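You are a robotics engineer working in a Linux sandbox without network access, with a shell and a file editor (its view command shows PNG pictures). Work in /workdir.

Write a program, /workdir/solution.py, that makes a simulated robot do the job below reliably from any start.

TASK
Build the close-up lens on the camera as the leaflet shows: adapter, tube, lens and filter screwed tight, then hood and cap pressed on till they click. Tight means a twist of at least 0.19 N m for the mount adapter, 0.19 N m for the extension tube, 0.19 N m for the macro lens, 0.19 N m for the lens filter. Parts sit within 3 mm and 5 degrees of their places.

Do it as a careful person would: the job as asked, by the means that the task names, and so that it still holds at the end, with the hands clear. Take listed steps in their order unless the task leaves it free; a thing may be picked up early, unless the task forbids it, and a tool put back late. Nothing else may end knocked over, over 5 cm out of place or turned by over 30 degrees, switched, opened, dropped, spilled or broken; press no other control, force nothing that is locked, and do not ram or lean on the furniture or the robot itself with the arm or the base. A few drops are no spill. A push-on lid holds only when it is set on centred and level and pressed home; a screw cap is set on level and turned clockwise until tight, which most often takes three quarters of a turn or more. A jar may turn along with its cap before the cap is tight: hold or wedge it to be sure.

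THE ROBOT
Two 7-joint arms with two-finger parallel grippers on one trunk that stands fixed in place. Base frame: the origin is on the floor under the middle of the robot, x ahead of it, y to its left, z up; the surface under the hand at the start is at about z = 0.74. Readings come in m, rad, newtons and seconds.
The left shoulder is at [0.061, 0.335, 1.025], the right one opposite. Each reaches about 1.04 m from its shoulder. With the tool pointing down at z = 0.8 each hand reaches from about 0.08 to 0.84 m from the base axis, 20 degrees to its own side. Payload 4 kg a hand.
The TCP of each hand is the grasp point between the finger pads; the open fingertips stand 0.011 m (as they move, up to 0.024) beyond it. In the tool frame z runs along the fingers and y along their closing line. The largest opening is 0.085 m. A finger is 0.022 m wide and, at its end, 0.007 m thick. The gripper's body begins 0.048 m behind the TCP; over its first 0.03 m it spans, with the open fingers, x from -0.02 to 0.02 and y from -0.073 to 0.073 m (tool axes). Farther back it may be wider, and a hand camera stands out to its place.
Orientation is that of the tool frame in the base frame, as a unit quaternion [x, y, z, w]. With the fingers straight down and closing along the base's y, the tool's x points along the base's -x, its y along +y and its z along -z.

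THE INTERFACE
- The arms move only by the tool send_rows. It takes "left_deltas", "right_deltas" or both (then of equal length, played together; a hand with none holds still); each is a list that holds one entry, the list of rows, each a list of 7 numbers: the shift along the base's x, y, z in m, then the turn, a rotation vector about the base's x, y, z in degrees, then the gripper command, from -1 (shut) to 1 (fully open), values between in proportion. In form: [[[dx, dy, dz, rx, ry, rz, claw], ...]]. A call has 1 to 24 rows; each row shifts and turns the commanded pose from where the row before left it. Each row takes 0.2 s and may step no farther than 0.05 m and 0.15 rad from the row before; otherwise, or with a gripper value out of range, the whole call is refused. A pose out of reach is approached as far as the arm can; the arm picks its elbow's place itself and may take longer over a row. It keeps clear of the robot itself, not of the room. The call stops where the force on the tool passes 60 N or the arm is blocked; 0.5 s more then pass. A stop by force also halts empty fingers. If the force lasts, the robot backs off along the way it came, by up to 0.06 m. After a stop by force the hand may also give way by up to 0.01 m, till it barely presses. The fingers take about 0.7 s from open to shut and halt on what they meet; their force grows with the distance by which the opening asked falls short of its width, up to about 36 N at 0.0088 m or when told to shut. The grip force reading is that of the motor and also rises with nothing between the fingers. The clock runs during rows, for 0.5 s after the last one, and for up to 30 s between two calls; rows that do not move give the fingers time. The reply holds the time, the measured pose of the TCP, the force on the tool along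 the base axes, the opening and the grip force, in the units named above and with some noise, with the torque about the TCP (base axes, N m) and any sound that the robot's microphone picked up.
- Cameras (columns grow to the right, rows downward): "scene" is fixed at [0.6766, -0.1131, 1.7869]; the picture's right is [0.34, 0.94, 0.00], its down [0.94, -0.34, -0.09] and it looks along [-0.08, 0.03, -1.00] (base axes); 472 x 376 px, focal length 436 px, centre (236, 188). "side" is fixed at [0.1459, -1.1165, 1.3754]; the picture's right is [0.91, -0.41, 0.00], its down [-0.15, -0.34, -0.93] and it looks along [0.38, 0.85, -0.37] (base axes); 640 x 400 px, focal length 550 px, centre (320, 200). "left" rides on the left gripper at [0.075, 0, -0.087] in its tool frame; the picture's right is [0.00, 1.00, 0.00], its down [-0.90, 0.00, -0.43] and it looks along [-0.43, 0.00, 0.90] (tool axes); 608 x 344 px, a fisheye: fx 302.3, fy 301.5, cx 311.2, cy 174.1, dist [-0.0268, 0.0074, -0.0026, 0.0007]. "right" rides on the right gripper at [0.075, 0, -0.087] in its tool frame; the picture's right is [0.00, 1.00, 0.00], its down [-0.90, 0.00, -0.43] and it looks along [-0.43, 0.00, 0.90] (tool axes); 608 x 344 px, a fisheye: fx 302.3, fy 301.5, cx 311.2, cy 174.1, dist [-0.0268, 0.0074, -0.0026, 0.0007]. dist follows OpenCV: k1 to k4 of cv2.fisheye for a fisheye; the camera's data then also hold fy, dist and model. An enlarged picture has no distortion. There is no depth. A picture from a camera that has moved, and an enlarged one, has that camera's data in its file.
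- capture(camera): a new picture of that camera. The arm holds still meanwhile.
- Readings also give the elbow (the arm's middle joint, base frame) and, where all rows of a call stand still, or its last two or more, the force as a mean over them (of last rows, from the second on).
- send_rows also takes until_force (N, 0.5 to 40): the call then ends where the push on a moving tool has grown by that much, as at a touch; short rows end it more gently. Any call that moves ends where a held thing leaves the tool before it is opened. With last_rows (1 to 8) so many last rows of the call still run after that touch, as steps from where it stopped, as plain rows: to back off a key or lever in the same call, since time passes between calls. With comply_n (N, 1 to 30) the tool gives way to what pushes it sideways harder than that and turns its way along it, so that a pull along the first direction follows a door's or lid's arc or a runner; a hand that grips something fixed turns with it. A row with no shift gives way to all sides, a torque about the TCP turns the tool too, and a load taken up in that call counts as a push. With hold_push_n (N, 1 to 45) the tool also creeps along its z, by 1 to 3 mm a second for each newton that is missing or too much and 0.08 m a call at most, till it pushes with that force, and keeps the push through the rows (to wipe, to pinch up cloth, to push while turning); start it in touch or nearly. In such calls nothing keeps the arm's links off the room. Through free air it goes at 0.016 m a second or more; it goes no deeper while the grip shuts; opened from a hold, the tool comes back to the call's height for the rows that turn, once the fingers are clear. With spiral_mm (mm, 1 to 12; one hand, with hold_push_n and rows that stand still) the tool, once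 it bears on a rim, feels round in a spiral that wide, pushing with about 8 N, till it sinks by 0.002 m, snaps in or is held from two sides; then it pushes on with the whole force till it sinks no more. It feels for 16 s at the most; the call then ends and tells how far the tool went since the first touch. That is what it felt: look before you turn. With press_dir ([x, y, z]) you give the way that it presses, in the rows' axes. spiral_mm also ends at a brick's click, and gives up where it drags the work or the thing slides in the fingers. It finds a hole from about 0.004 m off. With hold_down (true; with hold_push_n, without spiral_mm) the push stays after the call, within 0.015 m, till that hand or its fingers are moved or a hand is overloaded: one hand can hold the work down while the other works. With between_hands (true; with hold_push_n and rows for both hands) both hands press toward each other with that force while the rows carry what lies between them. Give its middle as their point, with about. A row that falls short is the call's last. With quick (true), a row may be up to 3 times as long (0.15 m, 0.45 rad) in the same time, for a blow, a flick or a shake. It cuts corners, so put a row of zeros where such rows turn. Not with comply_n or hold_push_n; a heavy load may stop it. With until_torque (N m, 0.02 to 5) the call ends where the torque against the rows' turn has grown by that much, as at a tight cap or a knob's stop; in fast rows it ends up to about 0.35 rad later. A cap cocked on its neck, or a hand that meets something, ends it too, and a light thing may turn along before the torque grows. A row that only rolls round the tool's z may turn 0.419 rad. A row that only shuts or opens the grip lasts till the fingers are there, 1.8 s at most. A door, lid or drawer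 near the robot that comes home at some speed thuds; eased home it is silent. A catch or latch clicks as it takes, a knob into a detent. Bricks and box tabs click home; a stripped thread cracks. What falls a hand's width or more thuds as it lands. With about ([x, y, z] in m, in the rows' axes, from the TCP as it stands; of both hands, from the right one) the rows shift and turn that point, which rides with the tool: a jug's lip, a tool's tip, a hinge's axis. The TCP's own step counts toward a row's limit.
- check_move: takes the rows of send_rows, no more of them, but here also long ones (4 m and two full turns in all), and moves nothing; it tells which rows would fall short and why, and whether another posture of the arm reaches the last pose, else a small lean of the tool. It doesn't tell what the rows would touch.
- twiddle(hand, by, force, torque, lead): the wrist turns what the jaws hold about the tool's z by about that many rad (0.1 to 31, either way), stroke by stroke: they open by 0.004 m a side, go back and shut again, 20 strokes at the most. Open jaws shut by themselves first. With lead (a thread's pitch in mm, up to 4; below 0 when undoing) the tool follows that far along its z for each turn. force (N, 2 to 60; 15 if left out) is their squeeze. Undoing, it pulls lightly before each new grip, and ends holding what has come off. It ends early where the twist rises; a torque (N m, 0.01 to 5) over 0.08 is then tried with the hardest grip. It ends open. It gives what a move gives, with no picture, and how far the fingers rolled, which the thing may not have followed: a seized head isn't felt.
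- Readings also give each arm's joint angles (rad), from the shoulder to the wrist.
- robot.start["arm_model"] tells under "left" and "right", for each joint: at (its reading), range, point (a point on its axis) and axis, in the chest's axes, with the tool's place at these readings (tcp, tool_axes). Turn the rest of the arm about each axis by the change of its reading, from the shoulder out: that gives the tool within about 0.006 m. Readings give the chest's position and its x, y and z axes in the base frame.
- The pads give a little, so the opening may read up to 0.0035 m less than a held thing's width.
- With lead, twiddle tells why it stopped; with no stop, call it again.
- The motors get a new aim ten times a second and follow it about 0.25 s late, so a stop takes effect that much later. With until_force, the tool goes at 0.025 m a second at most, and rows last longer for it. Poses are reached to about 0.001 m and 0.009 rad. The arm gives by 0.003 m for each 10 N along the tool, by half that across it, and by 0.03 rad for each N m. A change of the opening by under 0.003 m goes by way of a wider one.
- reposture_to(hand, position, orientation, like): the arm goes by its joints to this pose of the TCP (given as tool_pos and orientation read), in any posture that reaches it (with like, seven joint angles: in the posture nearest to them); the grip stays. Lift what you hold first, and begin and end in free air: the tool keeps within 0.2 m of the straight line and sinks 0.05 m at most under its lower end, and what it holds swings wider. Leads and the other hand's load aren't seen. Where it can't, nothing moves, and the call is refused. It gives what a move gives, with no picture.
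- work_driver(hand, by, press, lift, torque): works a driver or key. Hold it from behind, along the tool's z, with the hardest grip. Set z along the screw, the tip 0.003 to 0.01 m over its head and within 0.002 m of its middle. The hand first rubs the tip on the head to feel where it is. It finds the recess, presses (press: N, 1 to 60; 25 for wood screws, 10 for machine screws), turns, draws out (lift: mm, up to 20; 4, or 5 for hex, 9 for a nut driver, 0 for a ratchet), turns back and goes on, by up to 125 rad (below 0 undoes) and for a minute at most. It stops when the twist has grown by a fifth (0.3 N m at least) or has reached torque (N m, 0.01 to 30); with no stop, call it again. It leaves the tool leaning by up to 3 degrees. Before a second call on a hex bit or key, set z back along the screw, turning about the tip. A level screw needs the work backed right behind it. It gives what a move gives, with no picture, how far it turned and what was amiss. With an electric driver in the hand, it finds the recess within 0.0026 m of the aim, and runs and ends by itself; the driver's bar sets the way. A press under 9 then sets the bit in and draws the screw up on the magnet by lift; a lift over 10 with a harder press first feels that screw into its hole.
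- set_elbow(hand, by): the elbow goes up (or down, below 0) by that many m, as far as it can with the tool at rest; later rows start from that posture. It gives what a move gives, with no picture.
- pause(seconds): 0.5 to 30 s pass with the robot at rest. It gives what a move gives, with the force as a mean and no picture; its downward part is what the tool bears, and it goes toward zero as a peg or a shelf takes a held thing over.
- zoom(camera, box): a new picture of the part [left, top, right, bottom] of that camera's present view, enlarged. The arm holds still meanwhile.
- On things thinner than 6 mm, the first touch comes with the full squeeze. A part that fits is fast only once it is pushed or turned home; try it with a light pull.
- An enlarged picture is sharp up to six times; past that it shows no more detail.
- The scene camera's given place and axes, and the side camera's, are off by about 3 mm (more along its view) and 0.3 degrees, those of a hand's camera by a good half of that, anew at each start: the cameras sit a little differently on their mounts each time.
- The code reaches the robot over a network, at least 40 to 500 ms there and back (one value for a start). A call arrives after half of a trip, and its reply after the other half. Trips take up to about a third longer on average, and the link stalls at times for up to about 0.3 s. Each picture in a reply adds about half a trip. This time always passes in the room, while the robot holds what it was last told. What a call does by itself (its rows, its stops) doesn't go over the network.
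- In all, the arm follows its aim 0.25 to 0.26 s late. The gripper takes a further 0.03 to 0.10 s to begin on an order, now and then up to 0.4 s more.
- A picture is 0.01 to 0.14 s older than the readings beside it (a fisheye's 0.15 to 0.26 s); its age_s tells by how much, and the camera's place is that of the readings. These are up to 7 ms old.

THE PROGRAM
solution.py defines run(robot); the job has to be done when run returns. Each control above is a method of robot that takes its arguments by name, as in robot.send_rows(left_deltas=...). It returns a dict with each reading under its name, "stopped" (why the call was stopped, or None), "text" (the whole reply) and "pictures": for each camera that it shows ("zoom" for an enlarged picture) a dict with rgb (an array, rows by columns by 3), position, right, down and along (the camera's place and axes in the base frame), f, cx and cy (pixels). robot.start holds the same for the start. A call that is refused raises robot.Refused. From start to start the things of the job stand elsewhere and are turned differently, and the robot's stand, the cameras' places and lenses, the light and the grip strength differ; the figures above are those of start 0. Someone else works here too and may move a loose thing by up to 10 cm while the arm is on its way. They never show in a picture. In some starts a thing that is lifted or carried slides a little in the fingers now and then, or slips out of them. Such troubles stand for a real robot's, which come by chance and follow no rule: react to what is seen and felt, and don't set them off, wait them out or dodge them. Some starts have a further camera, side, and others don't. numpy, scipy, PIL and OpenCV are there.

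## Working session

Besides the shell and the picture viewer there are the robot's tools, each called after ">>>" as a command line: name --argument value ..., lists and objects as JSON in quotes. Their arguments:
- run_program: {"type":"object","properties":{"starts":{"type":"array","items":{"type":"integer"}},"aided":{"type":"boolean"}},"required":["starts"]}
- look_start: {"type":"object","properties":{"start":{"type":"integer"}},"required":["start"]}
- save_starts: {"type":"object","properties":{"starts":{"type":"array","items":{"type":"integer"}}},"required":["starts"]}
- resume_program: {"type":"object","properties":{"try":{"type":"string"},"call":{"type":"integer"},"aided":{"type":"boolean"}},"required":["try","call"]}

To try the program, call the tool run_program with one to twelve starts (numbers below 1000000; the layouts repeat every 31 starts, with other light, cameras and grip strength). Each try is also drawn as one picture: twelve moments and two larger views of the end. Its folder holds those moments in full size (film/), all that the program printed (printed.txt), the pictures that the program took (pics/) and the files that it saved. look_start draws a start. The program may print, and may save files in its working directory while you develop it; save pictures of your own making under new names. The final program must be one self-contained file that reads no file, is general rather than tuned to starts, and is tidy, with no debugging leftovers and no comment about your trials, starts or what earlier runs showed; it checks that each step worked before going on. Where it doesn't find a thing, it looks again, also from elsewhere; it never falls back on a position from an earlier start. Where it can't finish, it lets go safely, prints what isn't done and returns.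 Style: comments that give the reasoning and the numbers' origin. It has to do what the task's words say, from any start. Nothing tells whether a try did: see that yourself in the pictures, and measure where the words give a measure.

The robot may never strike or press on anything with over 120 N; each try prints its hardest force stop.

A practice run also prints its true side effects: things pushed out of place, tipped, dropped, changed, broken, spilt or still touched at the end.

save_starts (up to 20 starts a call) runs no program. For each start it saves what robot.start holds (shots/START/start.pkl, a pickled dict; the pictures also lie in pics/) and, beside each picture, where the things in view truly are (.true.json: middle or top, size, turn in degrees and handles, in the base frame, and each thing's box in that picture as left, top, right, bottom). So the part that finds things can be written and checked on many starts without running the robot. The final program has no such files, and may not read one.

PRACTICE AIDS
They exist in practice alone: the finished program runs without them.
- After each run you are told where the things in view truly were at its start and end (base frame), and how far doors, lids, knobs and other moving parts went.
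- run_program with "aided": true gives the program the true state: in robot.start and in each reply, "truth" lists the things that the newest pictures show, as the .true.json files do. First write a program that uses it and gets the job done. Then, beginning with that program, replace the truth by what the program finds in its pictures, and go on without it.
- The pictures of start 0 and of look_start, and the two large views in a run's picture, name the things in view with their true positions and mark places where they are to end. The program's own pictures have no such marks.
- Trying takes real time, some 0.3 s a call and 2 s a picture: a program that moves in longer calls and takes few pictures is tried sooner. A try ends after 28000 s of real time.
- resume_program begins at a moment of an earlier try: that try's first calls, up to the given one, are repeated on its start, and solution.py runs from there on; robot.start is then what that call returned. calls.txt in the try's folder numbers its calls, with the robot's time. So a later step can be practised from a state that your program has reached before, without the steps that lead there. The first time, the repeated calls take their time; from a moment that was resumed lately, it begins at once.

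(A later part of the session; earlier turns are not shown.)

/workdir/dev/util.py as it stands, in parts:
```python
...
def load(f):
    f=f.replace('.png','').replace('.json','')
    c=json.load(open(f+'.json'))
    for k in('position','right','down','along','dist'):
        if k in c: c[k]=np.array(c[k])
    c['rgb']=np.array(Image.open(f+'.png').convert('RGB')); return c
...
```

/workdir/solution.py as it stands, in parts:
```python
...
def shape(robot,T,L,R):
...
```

```bash
cd /workdir && cat solution.py; cat dev/util.py; cat dev/mont.py; cat show_truth.py
```

```text
import numpy as np, cv2, pickle, time, os
from scipy.spatial.transform import Rotation as Rot
np.set_printoptions(precision=4,suppress=True,linewidth=200)
DOWN=Rot.from_quat([0,1,0,0])
def down(yaw): return Rot.from_euler('z',yaw,degrees=True)*DOWN
def project(c,P):
    d=np.atleast_2d(P)-c['position']
    x,y,z=d@c['right'],d@c['down'],d@c['along']
    if c.get('model')=='fisheye':
        r=np.hypot(x,y)+1e-12; th=np.arctan2(r,z); k=c['dist']
        td=th*(1+k[0]*th**2+k[1]*th**4+k[2]*th**6+k[3]*th**8)
        return np.stack([c['cx']+c['f']*td*x/r,c['cy']+c['fy']*td*y/r],-1)
    return np.stack([c['cx']+c['f']*x/z,c['cy']+c.get('fy',c['f'])*y/z],-1)
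class Arm:
    def __init__(s,robot,name):
        s.robot=robot; s.name=name; s.last=robot.start
        s.sync(); s.claw=1.0
    def sync(s):
        s.p=np.array(s.last[s.name+'_tool_pos']); s.R=Rot.from_quat(s.last[s.name+'_orientation'])
    def g(s,k): return np.array(s.last[s.name+'_'+k])
    def rows(s,rows,**kw):
        s.last=s.robot.send_rows(**{s.name+'_deltas':[[list(map(float,r)) for r in rows]]},**kw)
        s.sync()
        return s.last
    def go(s,p=None,R=None,claw=None,step=0.04,rstep=0.14,still=0,**kw):
        p=s.p if p is None else np.array(p); R=s.R if R is None else R
        if claw is not None: s.claw=claw
        while True:
            d=p-s.p; rv=(R*s.R.inv()).as_rotvec()
            n=int(max(1,np.ceil(np.linalg.norm(d)/step),np.ceil(np.linalg.norm(rv)/rstep)))
            m=min(n,24-still)
            r=s.rows([[*(d/n),*np.degrees(rv/n),s.claw]]*m+[[0,0,0,0,0,0,s.claw]]*still,**kw)
            if m==n or r['stopped']: return r
    def say(s,tag=''):
        print(tag,'t',s.last['time'],'p',s.p,'tilt',np.round(np.degrees(np.arccos(min(1,-s.R.apply([0,0,1])[2]))),2),'yaw',np.round((s.R*DOWN.inv()).as_euler('zyx',degrees=True)[0],1),'F',s.g('force'),'M',s.g('moment'),'w',s.g('grip_width'),'gf',s.g('gripper_force'),'j7',s.g('joint angles')[6],'stop',s.last['stopped'])
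def truth(r):
    t=r['truth']
    if isinstance(t,dict): t=t['things']
    return {x['name']:x for x in t}
def zoom_on(robot,cam,ref,P,half):
    u,v=project(ref,P)[0]
    H,W=ref['rgb'].shape[:2]
    hh=half*H/W
    box=[max(0,u-half),max(0,v-hh),min(W,u+half),min(H,v+hh)]
    return robot.zoom(camera=cam,box=[int(round(b)) for b in box])
def extra(r): return [l for l in r['text'].split('\n') if not l.startswith(('left_','right_','chest','time'))]
def tr(r,n):
    t=truth(r).get(n); return t and (t['centre'],t['yaw'],t['tilt'],t['foot_top_z'])
SH={'left':np.array([.06,.33,1.0247]),'right':np.array([.06,-.33,1.0247])}
NAMES=['mount adapter','extension tube','macro lens','lens filter','lens hood','hood cap']
def see(robot,A,n):
    for cam in (A.name,'scene','side'):
        r=robot.capture(camera=cam)
        if n in truth(r): return truth(r)[n]
def pick(robot,A,n,c,tip,R):
    for k in range(3):
        z=R.apply([0,0,1]); p=np.array([c[0],c[1],0.751+tip])-0.020*z
        A.go([A.p[0],A.p[1],max(A.p[2],0.88)]) if A.p[2]<0.87 else None
        A.go([p[0]-0.05*z[0],p[1]-0.05*z[1],0.88],R,claw=1); A.go(p-0.01*z,R,step=0.025); r=A.go(p,R,step=0.01)
        c2=np.array(see(robot,A,n)['centre'])
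        if np.linalg.norm(c2-c)<0.003: break
        print('moved',c,c2); c=c2
    A.rows([[0,0,0,0,0,0,-1]]); A.claw=-1; A.say('shut')
    A.go([A.p[0]-0.03*z[0],A.p[1]-0.03*z[1],0.87])
    return p
def lean_to(A,c,deg,yaw=None):
    d=c[:2]-SH[A.name][:2]; az=np.arctan2(d[1],d[0])
    return Rot.from_rotvec(np.radians(deg)*np.array([np.sin(az),-np.cos(az),0]))*down(np.degrees(az) if yaw is None else yaw)
def put(A,xy,p0):
    z=A.R.apply([0,0,1]); p=np.array([xy[0]-0.02*z[0],xy[1]-0.02*z[1],p0[2]])
    A.go([p[0],p[1],0.87]); A.go(p+[0,0,0.005]); A.rows([[0,0,-0.002,0,0,0,-1]]*5,until_force=3); A.say('put')
    A.rows([[0,0,0,0,0,0,0.9]]); A.claw=1; A.go(A.p-0.1*z)
def both(robot,L,R,pl,Rl,pr,Rr):
    n=1
    for A,p,Q in((L,pl,Rl),(R,pr,Rr)): n=max(n,int(np.ceil(np.linalg.norm(p-A.p)/0.045)),int(np.ceil((Q*A.R.inv()).magnitude()/0.14)))
    rows={A.name+'_deltas':[[[*map(float,(p-A.p)/n),*map(float,np.degrees((Q*A.R.inv()).as_rotvec())/n),1.0]]*n+[[0,0,0,0,0,0,1.0]]] for A,p,Q in((L,np.array(pl),Rl),(R,np.array(pr),Rr))}
    L.last=R.last=robot.send_rows(**rows); L.sync(); R.sync()
def step(R,n,deg,k,stop):
    for i in range(k):
        r=R.rows([[0,0,0,0,0,deg,-1]]+[[0,0,0,0,0,0,-1]]*2); print('step',np.round((R.R*DOWN.inv()).as_euler('zyx',degrees=True)[0],1),R.p[2],R.g('moment'),R.g('force'),extra(r)[1:],tr(r,n)[1],tr(r,'studio camera')[1],tr(r,'lens parts board')[1])
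        if abs(R.g('moment')[2])>stop or 'crack' in r['text']: break
def seat(robot,T,L,R):
    n=NAMES[0]; L.go([0.35,0.4,1.05])
    pick(robot,R,n,np.array(T[n]['centre']),0.0075,down(30)); m=[0.647,-0.0695]
    R.go([*m,0.87],down(30)); R.go([*m,0.827],down(30),step=0.01); robot.capture(camera='right')
    r=R.rows([[0,0,-0.002,0,0,0,-1]]*8,until_force=4); R.say('touch'); print(tr(r,n)); return n
def curve(robot,T,L,R):
    n=seat(robot,T,L,R)
    r=R.last=robot.twiddle(hand='right',by=20,force=15,torque=0.27,lead=1); R.sync(); R.say('tw'); print('   ',extra(r),tr(r,n))
    R.rows([[0,0,0,0,0,15,0.66]]*10); R.rows([[0,0,0,0,0,0,-1]]); R.say('shut')
    step(R,n,-4,6,1.5); step(R,n,-2,50,1.3)
def curve2(robot,T,L,R):
    n=seat(robot,T,L,R)
    r=R.last=robot.twiddle(hand='right',by=25,force=15,torque=0.3,lead=1); R.sync(); R.say('tw'); print('   ',extra(r),tr(r,n))
    R.rows([[0,0,0,0,0,0,-1]]); R.say('shut')
    step(R,n,0.5,14,1.3); step(R,n,-1,30,0.6); step(R,n,0.5,14,1.3)
def curve3(robot,T,L,R):
    n=seat(robot,T,L,R); z=R.p[2]; m=R.p[:2].copy()
    R.rows([[0,0,-0.001,0,0,0,-1]]); R.say('push')
    for s in range(4):
        r=R.rows([[0,0,-0.001*20/360,0,0,-20,-1]]*17,until_torque=0.2); R.say('turn'); print('    ',extra(r)[1:],tr(r,n))
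        if r['stopped']: break
        z-=0.001*340/360
        R.rows([[0,0,0,0,0,0,0.66]]); R.say('open'); d=(np.array([*m,z])-R.p)/15; R.rows([[*d,0,0,340/15,0.66]]*15); R.rows([[0,0,0,0,0,0,-1]]); R.say('back')
    step(R,n,-1,20,0.6)
def press(robot,R,n,base,tip):
    t=see(robot,R,base); m=t['centre'][:2]; top=t['foot_top_z'][1]
    R.go([*m,0.87],DOWN); R.go([*m,top+0.02+tip+0.003],DOWN,step=0.015); R.say('over'); robot.capture(camera='right')
    r=R.rows([[0,0,-0.002,0,0,0,-1]]*8,until_force=3); R.say('touch'); print('   ',extra(r)[1:],tr(r,n),tr(r,base))
    for f in (5,8,11,14,17,20,23,26):
        r=R.rows([[0,0,0,0,0,0,-1]]*4,hold_push_n=f); R.say('press%d'%f); print('    ',extra(r)[1:],tr(r,n),[k for k in r if not k.startswith(('left','right'))])
    R.rows([[0,0,0.001,0,0,0,-1]]*10); r=R.go(R.p+[0,0,0.02]); R.say('pulled'); print(extra(r),tr(r,n),tr(r,base))
    R.rows([[0,0,-0.003,0,0,0,-1]]*12,until_force=3)
    R.rows([[0,0,0,0,0,0,0.9]]); R.claw=1; R.go(R.p+[0,0,0.06])
def clicks(robot,T,L,R):
    L.go([0.35,0.4,1.05])
    for n,base,tip in(('lens hood','lens filter',0.012),('hood cap','lens hood',0.0065)):
        c=np.array(T[n]['centre']); R.go([0.7,-0.18,0.95],lean_to(R,c,12,-180 if 0 else None))
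        p0=pick(robot,R,n,c,0.008,lean_to(R,c,12)); R.go([0.72,-0.2,0.87]); put(R,[0.58,-0.24],p0); R.go([0.55,-0.2,0.92],DOWN); c=np.array(see(robot,R,n)['centre'])
        for k in range(3):
            pick(robot,R,n,c,tip,DOWN); R.go([0.52,0.0,0.92]); R.say('carried')
            if R.g('grip_width')>0.04: break
            c=np.array(see(robot,R,n)['centre'])
        press(robot,R,n,base,tip)
def shape(robot,T,L,R):
    Rl=Rot.from_euler('x',-64.5,degrees=True)*down(-90)
    cam=np.array([0.45,-0.12+0.25,0.945]); pl=cam-Rl.apply([0.075,0,-0.087])
    for rows in ([[0.4,0.2,-0.2,0,0,0,1]],[[0,0,0,0,0,90,1]],[[0.1,0.1,-0.1,0,0,0,1],[0,0,0,0,0,-180,1],[0,0,0,0,-70,0,1]]):
        r=robot.check_move(right_deltas=[rows]); print(r)
    L.go([0.45,0.3,1.05],down(30))
    L.last=robot.reposture_to(hand='left',position=list(pl+[0,0.25,0.05]),orientation=list(Rl.as_quat())); L.sync()
    n='lens filter'; p0=pick(robot,R,n,np.array(T[n]['centre']),0.007,DOWN)
    R.go([0.45,-0.12,0.965],down(-90)); L.go(pl,Rl,still=2); r=robot.capture(camera='left'); zoom_on(robot,'left',r['pictures']['left'],np.array([0.45,-0.12,0.945]),52)
    L.go(pl+[0,0.25,0.05]); R.go([0.55,-0.12,0.9],DOWN); put(R,[0.56,-0.2],p0)
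    L.go(pl+[0,0.25,0.08],Rl,still=2)
    for yaw,claw in((-90,1),(0,1),(-90,0.25)):
        R.go([0.45,-0.12,0.90],down(yaw),claw=claw,still=3); R.say('shape'); print(list(R.R.as_quat())); robot.zoom(camera='left',box=[160,20,460,320])
        robot.capture(camera='right')
def collect(robot,T,L,R):
    D=[]
    def keep(r,tag,A=None):
        for k,p in r['pictures'].items(): D.append(dict(tag=tag,pic=p,truth=r['truth'],hand=A and A.name,p=A and A.p,q=A and A.R.as_quat()))
        return p
    both(robot,L,R,[0.35,0.45,1.08],down(30),[0.35,-0.45,1.08],down(-30))
    keep(robot.capture(camera='scene'),'scene')
    for x in (0.48,0.62):
        both(robot,L,R,[x,0.19,1.08],DOWN,[x,-0.19,1.08],DOWN)
        for A in(L,R):
            keep(robot.capture(camera=A.name),'wide',A); keep(robot.zoom(camera=A.name,box=[121,0,501,344]),'survey',A)
    for A,O,sg in((L,R,1),(R,L,-1)):
        both(robot,L,R,[0.5,0.19,1.0] if sg>0 else [0.35,0.45,1.08],DOWN if sg>0 else down(30),[0.5,-0.19,1.0] if sg<0 else [0.35,-0.45,1.08],DOWN if sg<0 else down(-30))
        for n in NAMES+['studio camera']:
            if n not in T: continue
            c=np.array(T[n]['centre'])
            if n=='studio camera': c=c+[-0.012,-0.011,0.0]
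            if (c[1]>0)!=(sg>0): continue
            top=np.array([c[0],c[1],T[n]['foot_top_z'][1]])
            for yaw,back in((0,0.075),(sg*70,0.055))+(((sg*160,0.06),) if n=='studio camera' else()):
                for lean in range(0,30,2):
                    Q=lean_to(A,c,lean,yaw); z=Q.apply([0,0,1]); p=top-back*z
                    if np.linalg.norm(p-0.3095*z-SH[A.name])<0.715: break
                if yaw==0: A.go([p[0],p[1],0.92] if A.p[2]>0.9 else [A.p[0],A.p[1],0.92],Q if A.p[2]>0.9 else None)
                A.go(p,Q,still=1) if yaw else (A.go([p[0],p[1],0.92],Q),A.go(p,Q,still=1))
                keep(robot.zoom(camera=A.name,box=[201,64,421,284]),'close:'+n,A)
        A.go([A.p[0]-0.05,A.p[1],0.95],down(sg*60))
    import io
    for d in D: d['pic']=dict(d['pic']); d['pic']['rgb']=cv2.imencode('.png',d['pic']['rgb'])[1]
    pickle.dump(dict(T=T,D=D),open('data.pkl','wb'))
def run(robot):
    import sys
    sys.stdout=open('log.txt','w',buffering=1)
    T=truth(robot.start)
    L=Arm(robot,'left'); R=Arm(robot,'right')
    mode={0.4514:curve,0.5395:curve3}.get(L.p[0],collect)
    if mode is collect and T['mount adapter']['centre'][:2]==[0.541,-0.14]: mode=curve2 if abs(L.p[0]-0.454)<0.004 else clicks
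    mode(robot,T,L,R)
import json,numpy as np,cv2,glob,os
from PIL import Image
exec(open('/workdir/dev/base0.py').read())
def load(f):
    f=f.replace('.png','').replace('.json','')
    c=json.load(open(f+'.json'))
    for k in('position','right','down','along','dist'):
        if k in c: c[k]=np.array(c[k])
    c['rgb']=np.array(Image.open(f+'.png').convert('RGB')); return c
def bp(c,u,v,z):
    d=c['along']+c['right']*(u-c['cx'])/c['f']+c['down']*(v-c['cy'])/c['f']
    p=c['position']; return p+d*(z-p[2])/d[2]
import sys
from PIL import Image, ImageDraw
# mont.py cols size files...
cols=int(sys.argv[1]); w=int(sys.argv[2]); fs=sys.argv[3:]
ims=[Image.open(f).convert('RGB') for f in fs]
ims=[i.resize((w,int(i.height*w/i.width)),Image.LANCZOS) for i in ims]
h=max(i.height for i in ims)
W=Image.new('RGB',(w*cols,h*((len(ims)+cols-1)//cols)))
for k,i in enumerate(ims):
    ImageDraw.Draw(i).text((3,3),'/'.join(fs[k].split('/')[-3:])[-44:],fill=(255,255,0))
    W.paste(i,(w*(k%cols),h*(k//cols)))
W.save('/workdir/m.png')
import json,pickle,glob,sys,os
for s in sorted(int(x) for x in os.listdir('shots')):
    if len(sys.argv)>1 and s<int(sys.argv[1]): continue
    st=pickle.load(open(f'shots/{s}/start.pkl','rb'))
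    th={}
    for f in glob.glob(f'shots/{s}/pics/*.true.json'):
        for t in json.load(open(f))['things']: th[t['name']]=t
    print(s, 'side' in st['pictures'], st['left_tool_pos'], st['right_tool_pos'])
    for n,t in th.items():
        if 'size' in t: print('   ',n.split()[-1],t['centre'],t['yaw'] if n in('studio camera','lens parts board') else '',t['tilt'] or '',t['foot_top_z'][0])
        else: print('   ',t)
```

```bash
cd /workdir && tail -5 runs/011_start0/log.txt | cut -c1-200; tail -3 runs/011_start31/log.txt | cut -c1-200; cat runs/011_start62/calls.txt | head -30 | cut -c1-200; cat shots/0/pics/000_scene.true.json | head -c 3000; ls runs; cat runs/011_start0/printed.txt | tail -20
```

```text
step 114.0 0.8214 [-0.11  0.34  0.24] [-1.   0.9 -0.4] [] 11.0 -91.0 -90.0
step 112.6 0.8214 [-0.16  0.36  0.61] [-0.4 -1.3  0.6] [] 11.0 -91.0 -90.0
step 110.8 0.8214 [-0.15  0.33  0.78] [ 0.4 -2.   0.6] [] 11.0 -91.0 -90.0
step 109.1 0.8216 [-0.03  0.22  0.98] [-1.2 -0.9  1.3] [] 11.0 -91.0 -90.0
step 107.2 0.8216 [-0.1   0.33  0.97] [ 0.1 -1.8  1. ] [] 11.0 -91.0 -90.0
step -29.4 0.816 [0.01 0.04 0.33] [ 0.2  0.4 -0.3] [] 49.0 -91.0 -90.0
step -30.1 0.816 [0.   0.02 0.47] [-0.1 -0.7  1. ] [] 49.0 -91.0 -90.0
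step -30.9 0.8161 [0.01 0.04 0.76] [ 0.1 -0.9 -0.1] [] 49.0 -91.0 -90.0
1 4.4 s send_rows
2 6.3 s send_rows
3 7.9 s send_rows
4 8.6 s send_rows
5 8.7 s capture
6 10.4 s send_rows
7 11.6 s send_rows
8 13.7 s send_rows
9 15.2 s send_rows
10 15.3 s capture
11 17.5 s send_rows
12 19.6 s twiddle
13 20.4 s send_rows
14 21.5 s send_rows
15 22.7 s send_rows
16 23.9 s send_rows
17 25.0 s send_rows
18 26.2 s send_rows
19 27.4 s send_rows
20 28.5 s send_rows
21 29.7 s send_rows
22 30.9 s send_rows
23 32.0 s send_rows
24 33.2 s send_rows
25 34.4 s send_rows
26 35.5 s send_rows
27 36.7 s send_rows
28 37.9 s send_rows
29 39.1 s send_rows
30 40.2 s send_rows
{"time_s": 0.0, "things": [{"name": "mount adapter", "centre": [0.541, -0.14, 0.76], "size": [0.056, 0.056, 0.019], "yaw": 50.0, "tilt": 0, "foot_top_z": [0.751, 0.77], "box": [190, 165, 215, 189]}, {"name": "extension tube", "centre": [0.654, 0.175, 0.767], "size": [0.05, 0.05, 0.033], "yaw": 81.0, "tilt": 0, "foot_top_z": [0.751, 0.784], "box": [333, 165, 357, 187]}, {"name": "macro lens", "centre": [0.669, -0.253, 0.782], "size": [0.054, 0.054, 0.063], "yaw": -80.0, "tilt": 0, "foot_top_z": [0.751, 0.814], "box": [160, 233, 187, 258]}, {"name": "lens filter", "centre": [0.573, 0.04, 0.757], "size": [0.052, 0.052, 0.013], "yaw": 89.0, "tilt": 0, "foot_top_z": [0.751, 0.764], "box": [267, 153, 290, 175]}, {"name": "lens hood", "centre": [0.758, -0.077, 0.766], "size": [0.054, 0.054, 0.031], "yaw": 85.0, "tilt": 0, "foot_top_z": [0.751, 0.782], "box": [248, 243, 272, 267]}, {"name": "hood cap", "centre": [0.75, -0.16, 0.758], "size": [0.056, 0.056, 0.014], "yaw": 86.0, "tilt": 0, "foot_top_z": [0.751, 0.765], "box": [212, 252, 237, 276]}, {"name": "studio camera", "centre": [0.659, -0.058, 0.775], "size": [0.126, 0.092, 0.049], "yaw":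 -90.0, "tilt": 0, "foot_top_z": [0.751, 0.8], "box": [221, 184, 283, 236]}, {"name": "lens parts board", "centre": [0.65, -0.07, 0.761], "size": [0.6, 0.24, 0.042], "yaw": -90.0, "tilt": 0, "foot_top_z": [0.74, 0.782], "box": [110, 122, 382, 303]}]}003_start9
004_start0
005_start0
006_start0
007_start0
008_start0
009_start0
009_start31
009_start62
010_start0
010_start12
010_start13
010_start19
010_start2
010_start22
010_start26
010_start3
010_start30
010_start31
010_start62
010_start9
011_start0
011_start1
011_start10
011_start14
011_start17
011_start23
011_start28
011_start31
011_start5
011_start62
011_start7
011_start93
```

```bash
cd /workdir
cat > dev/data.py <<'E'
import pickle,glob,cv2,numpy as np,json
def load_run(path):
    d=pickle.load(open(path,'rb'))
    for e in d['D']:
        p=e['pic']; p['rgb']=cv2.imdecode(p['rgb'],1)
        for k in('position','right','down','along','dist'):
            if k in p and p[k] is not None: p[k]=np.array(p[k],float)
        t=e['truth']; 
        if isinstance(t,dict): t=t['things']
        e['truth']={x['name']:x for x in t}
    return d
RUNS=sorted(glob.glob('/workdir/runs/01[01]_start*/data.pkl'),key=lambda s:int(s.split('start')[1].split('/')[0]))
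def save(im,f='/workdir/m.png'): cv2.imwrite(f,im[...,::-1])
def grid(ims,cols,w):
    ims=[cv2.resize(i,(w,int(i.shape[0]*w/i.shape[1])),interpolation=cv2.INTER_AREA if i.shape[1]>w else cv2.INTER_CUBIC) for i in ims]
    h=max(i.shape[0] for i in ims); rows=(len(ims)+cols-1)//cols
    G=np.zeros((h*rows,w*cols,3),np.uint8)
    for k,i in enumerate(ims): G[h*(k//cols):h*(k//cols)+i.shape[0],w*(k%cols):w*(k%cols+1)]=i
    return G
E
python -c "
import sys; sys.path.insert(0,'dev')
from data import *
print(RUNS)
ims=[]
for r in RUNS:
    d=load_run(r); e=d['D'][0]; ims.append(e['pic']['rgb']); print(r.split('/')[-2],e['pic']['position'],e['pic']['along'].round(2),round(e['pic']['f']),e['pic']['rgb'].shape)
save(grid(ims[:16],4,472))
"
```

```text
['/workdir/runs/011_start1/data.pkl', '/workdir/runs/010_start2/data.pkl', '/workdir/runs/010_start3/data.pkl', '/workdir/runs/011_start5/data.pkl', '/workdir/runs/011_start7/data.pkl', '/workdir/runs/010_start9/data.pkl', '/workdir/runs/011_start10/data.pkl', '/workdir/runs/010_start12/data.pkl', '/workdir/runs/010_start13/data.pkl', '/workdir/runs/011_start14/data.pkl', '/workdir/runs/011_start17/data.pkl', '/workdir/runs/010_start19/data.pkl', '/workdir/runs/010_start22/data.pkl', '/workdir/runs/011_start23/data.pkl', '/workdir/runs/010_start26/data.pkl', '/workdir/runs/011_start28/data.pkl', '/workdir/runs/010_start30/data.pkl']
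011_start1 [ 0.419  -0.0241  1.7138] [ 0.23 -0.04 -0.97] 456 (376, 472, 3)
010_start2 [ 0.346  -0.081   1.7364] [ 0.22  0.13 -0.97] 463 (376, 472, 3)
010_start3 [ 0.4984 -0.2281  1.7477] [ 0.24  0.11 -0.96] 508 (376, 472, 3)
011_start5 [0.2402 0.0033 1.7855] [ 0.27 -0.04 -0.96] 413 (376, 472, 3)
011_start7 [ 0.2531 -0.1004  1.7079] [ 0.36  0.07 -0.93] 475 (376, 472, 3)
010_start9 [ 0.3579 -0.3191  1.7729] [ 0.24  0.2  -0.95] 475 (376, 472, 3)
011_start10 [ 0.312  -0.0442  1.7676] [ 0.26 -0.02 -0.96] 441 (376, 472, 3)
010_start12 [ 0.3747 -0.0063  1.7723] [ 0.13 -0.02 -0.99] 416 (376, 472, 3)
010_start13 [0.2541 0.1097 1.7546] [ 0.22 -0.2  -0.95] 359 (376, 472, 3)
011_start14 [ 0.2574 -0.01    1.7649] [ 0.24  0.05 -0.97] 428 (376, 472, 3)
011_start17 [ 0.4443 -0.3081  1.6873] [ 0.25  0.31 -0.92] 413 (376, 472, 3)
010_start19 [0.0864 0.0841 2.0409] [ 0.34 -0.   -0.94] 516 (376, 472, 3)
010_start22 [ 0.3688 -0.0043  1.779 ] [ 0.17 -0.25 -0.95] 507 (376, 472, 3)
011_start23 [0.5082 0.0428 1.7407] [ 0.08 -0.06 -1.  ] 435 (376, 472, 3)
010_start26 [0.4161 0.2478 1.7519] [ 0.14 -0.25 -0.96] 456 (376, 472, 3)
011_start28 [ 0.4402 -0.2836  1.7862] [ 0.17  0.17 -0.97] 413 (376, 472, 3)
010_start30 [ 0.3974 -0.0317  1.76  ] [ 0.17  0.07 -0.98] 467 (376, 472, 3)
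```

View /workdir/m.png

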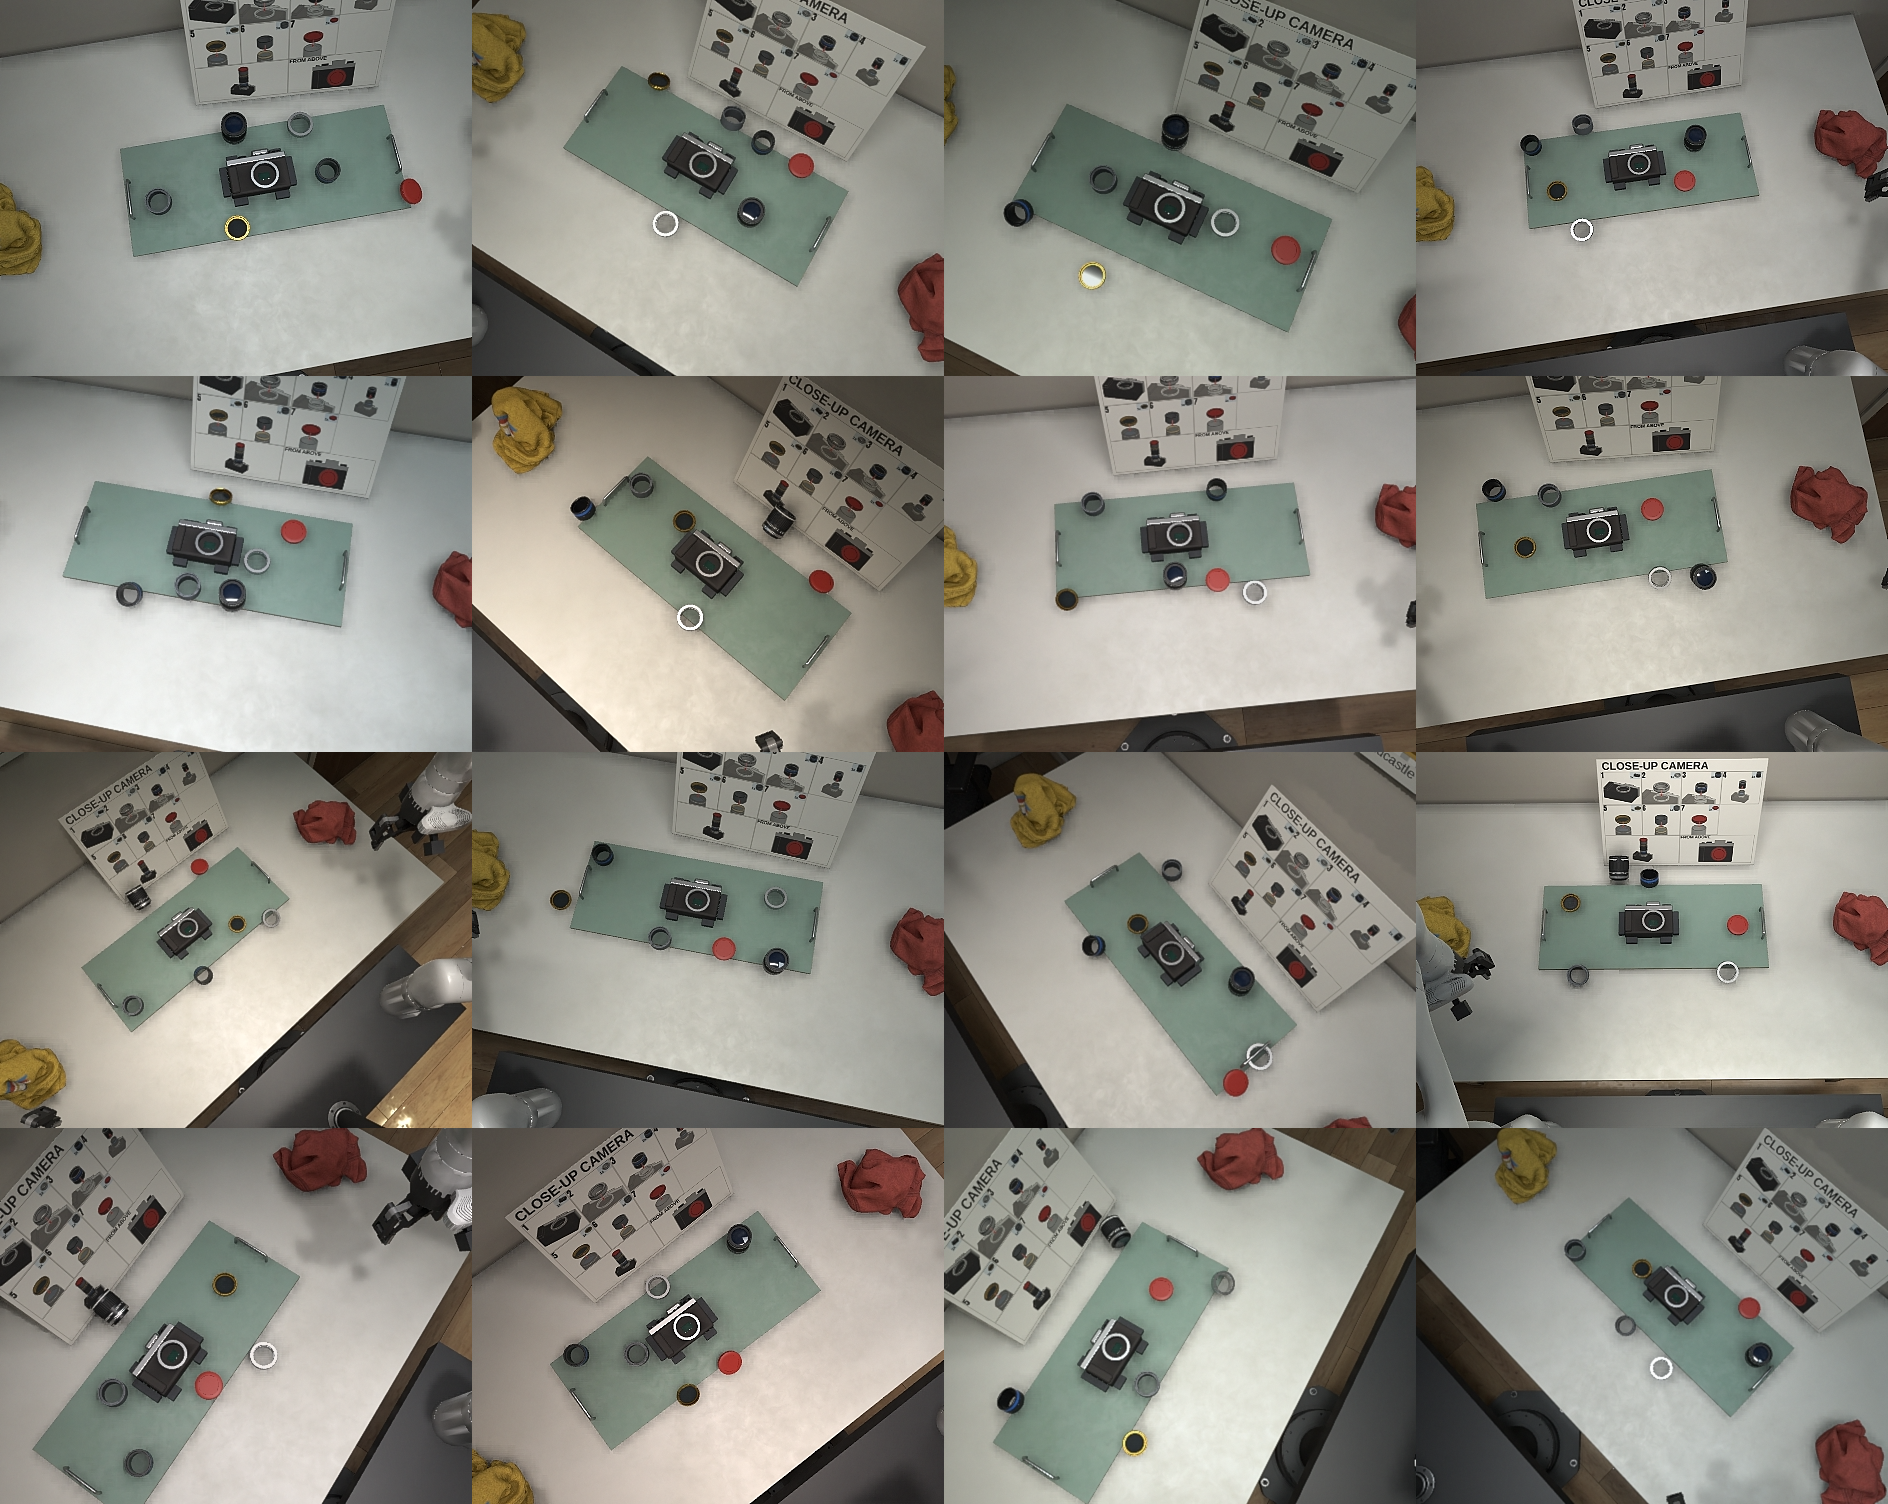

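```bash
cd /workdir && python -c "
import sys; sys.path.insert(0,'dev')
from data import *
ims=[]
for r in [RUNS[10],RUNS[8]]:
    d=load_run(r)
    ims+=[e['pic']['rgb'] for e in d['D'] if e['tag']=='survey']
print(ims[0].shape)
save(grid(ims,4,500))
"
```

```text
(608, 608, 3)
```

View /workdir/m.png

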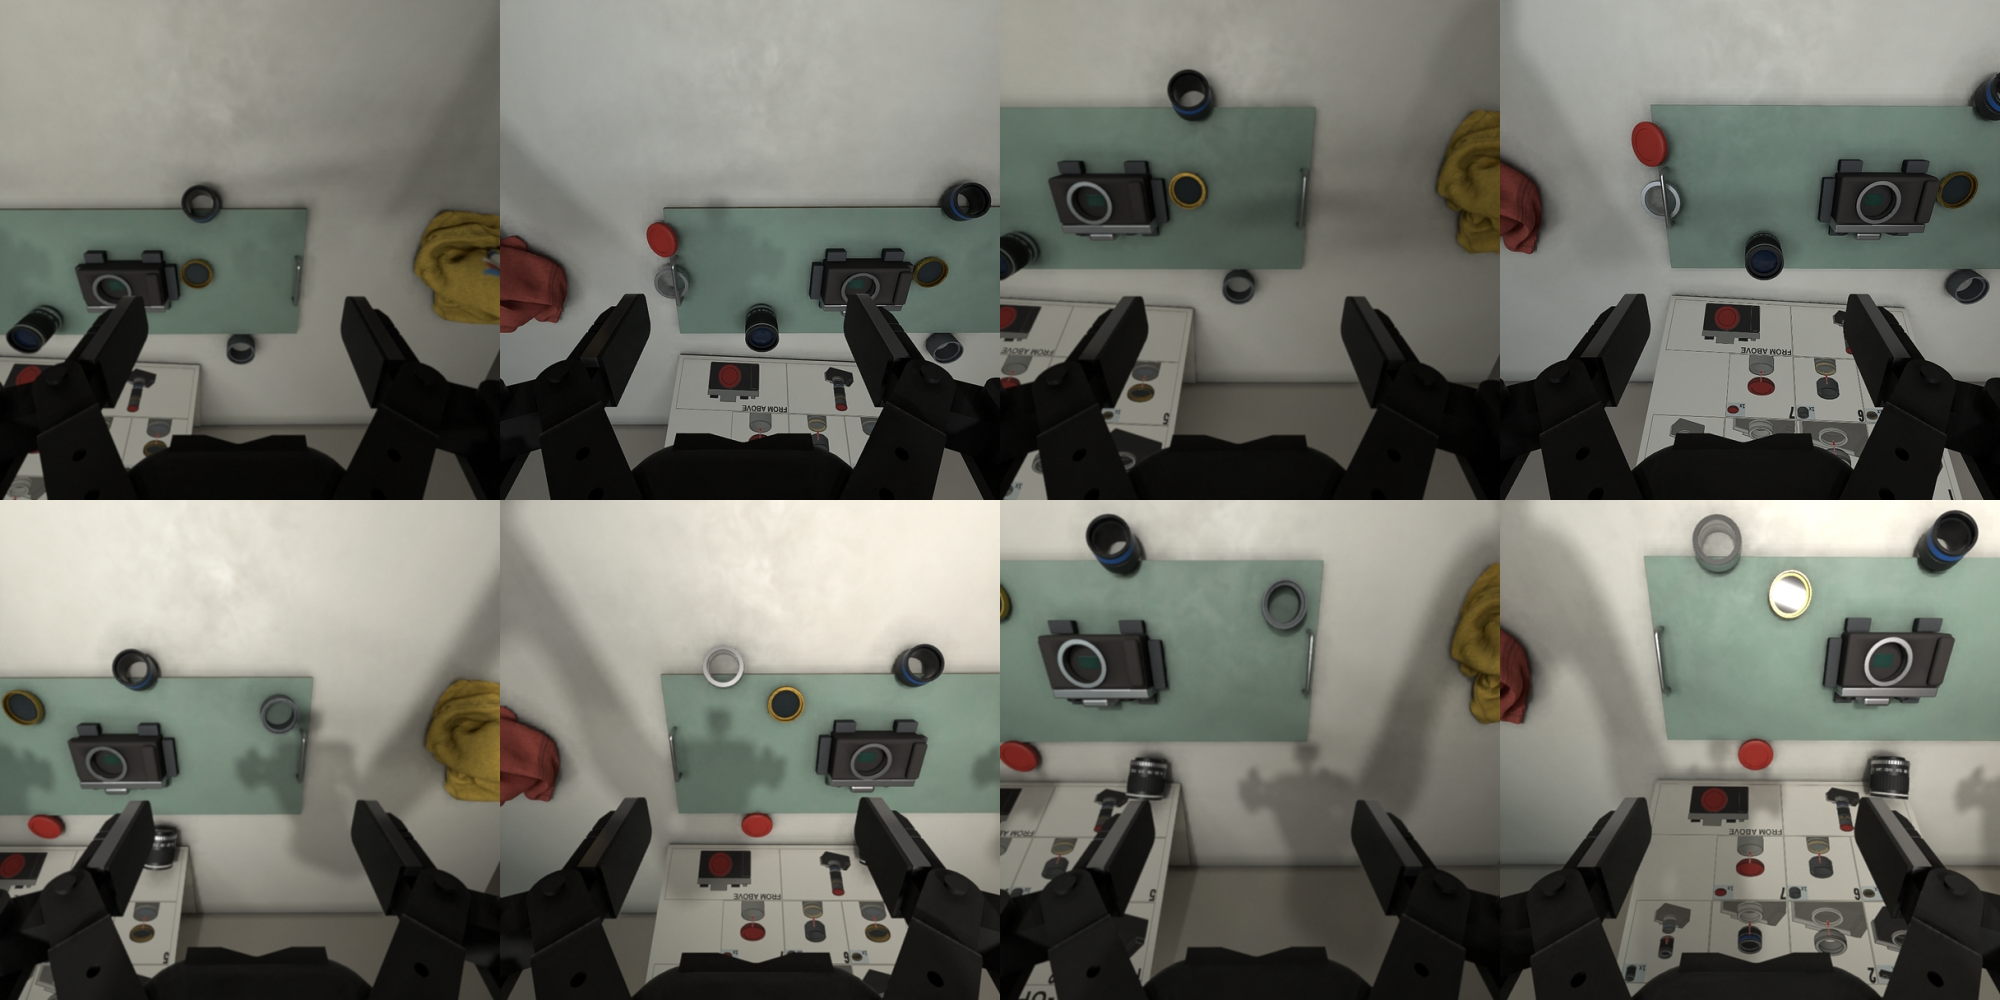

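```bash
cd /workdir && python -c "
import sys; sys.path.insert(0,'dev')
from data import *
ims=[]
for r in [RUNS[10],RUNS[8]]:
    d=load_run(r)
    ims+=[e['pic']['rgb'] for e in d['D'] if e['tag'].startswith('close')]
    print([(e['tag'],e['hand']) for e in d['D'] if e['tag'].startswith('close')])
    print({k:(v['centre'],v['tilt']) for k,v in d['T'].items() if 'tilt' in v})
save(grid(ims,6,333))
"
```

```text
[('close:extension tube', 'left'), ('close:extension tube', 'left'), ('close:lens filter', 'left'), ('close:lens filter', 'left'), ('close:lens hood', 'left'), ('close:lens hood', 'left'), ('close:mount adapter', 'right'), ('close:mount adapter', 'right'), ('close:macro lens', 'right'), ('close:macro lens', 'right'), ('close:hood cap', 'right'), ('close:hood cap', 'right'), ('close:studio camera', 'right'), ('close:studio camera', 'right'), ('close:studio camera', 'right')]
{'mount adapter': ([0.652, -0.317, 0.76], 0), 'extension tube': ([0.519, 0.121, 0.764], 29), 'macro lens': ([0.728, -0.17, 0.782], 0), 'lens filter': ([0.637, 0.105, 0.757], 0), 'lens hood': ([0.8, 0.175, 0.755], 0), 'hood cap': ([0.578, -0.324, 0.757], 27), 'studio camera': ([0.659, -0.008, 0.775], 0), 'lens parts board': ([0.65, -0.02, 0.761], 0)}
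[('close:extension tube', 'left'), ('close:extension tube', 'left'), ('close:macro lens', 'left'), ('close:macro lens', 'left'), ('close:lens hood', 'left'), ('close:lens hood', 'left'), ('close:mount adapter', 'right'), ('close:mount adapter', 'right'), ('close:lens filter', 'right'), ('close:lens filter', 'right'), ('close:hood cap', 'right'), ('close:hood cap', 'right'), ('close:studio camera', 'right'), ('close:studio camera', 'right'), ('close:studio camera', 'right')]
{'mount adapter': ([0.47, -0.229, 0.757], 23), 'extension tube': ([0.469, 0.033, 0.764], 28), 'macro lens': ([0.772, 0.028, 0.776], 59), 'lens filter': ([0.521, -0.142, 0.757], 0), 'lens hood': ([0.529, 0.231, 0.766], 0), 'hood cap': ([0.745, -0.181, 0.75], 7), 'studio camera': ([0.609, -0.008, 0.775], 0), 'lens parts board': ([0.6, -0.02, 0.761], 0)}
```

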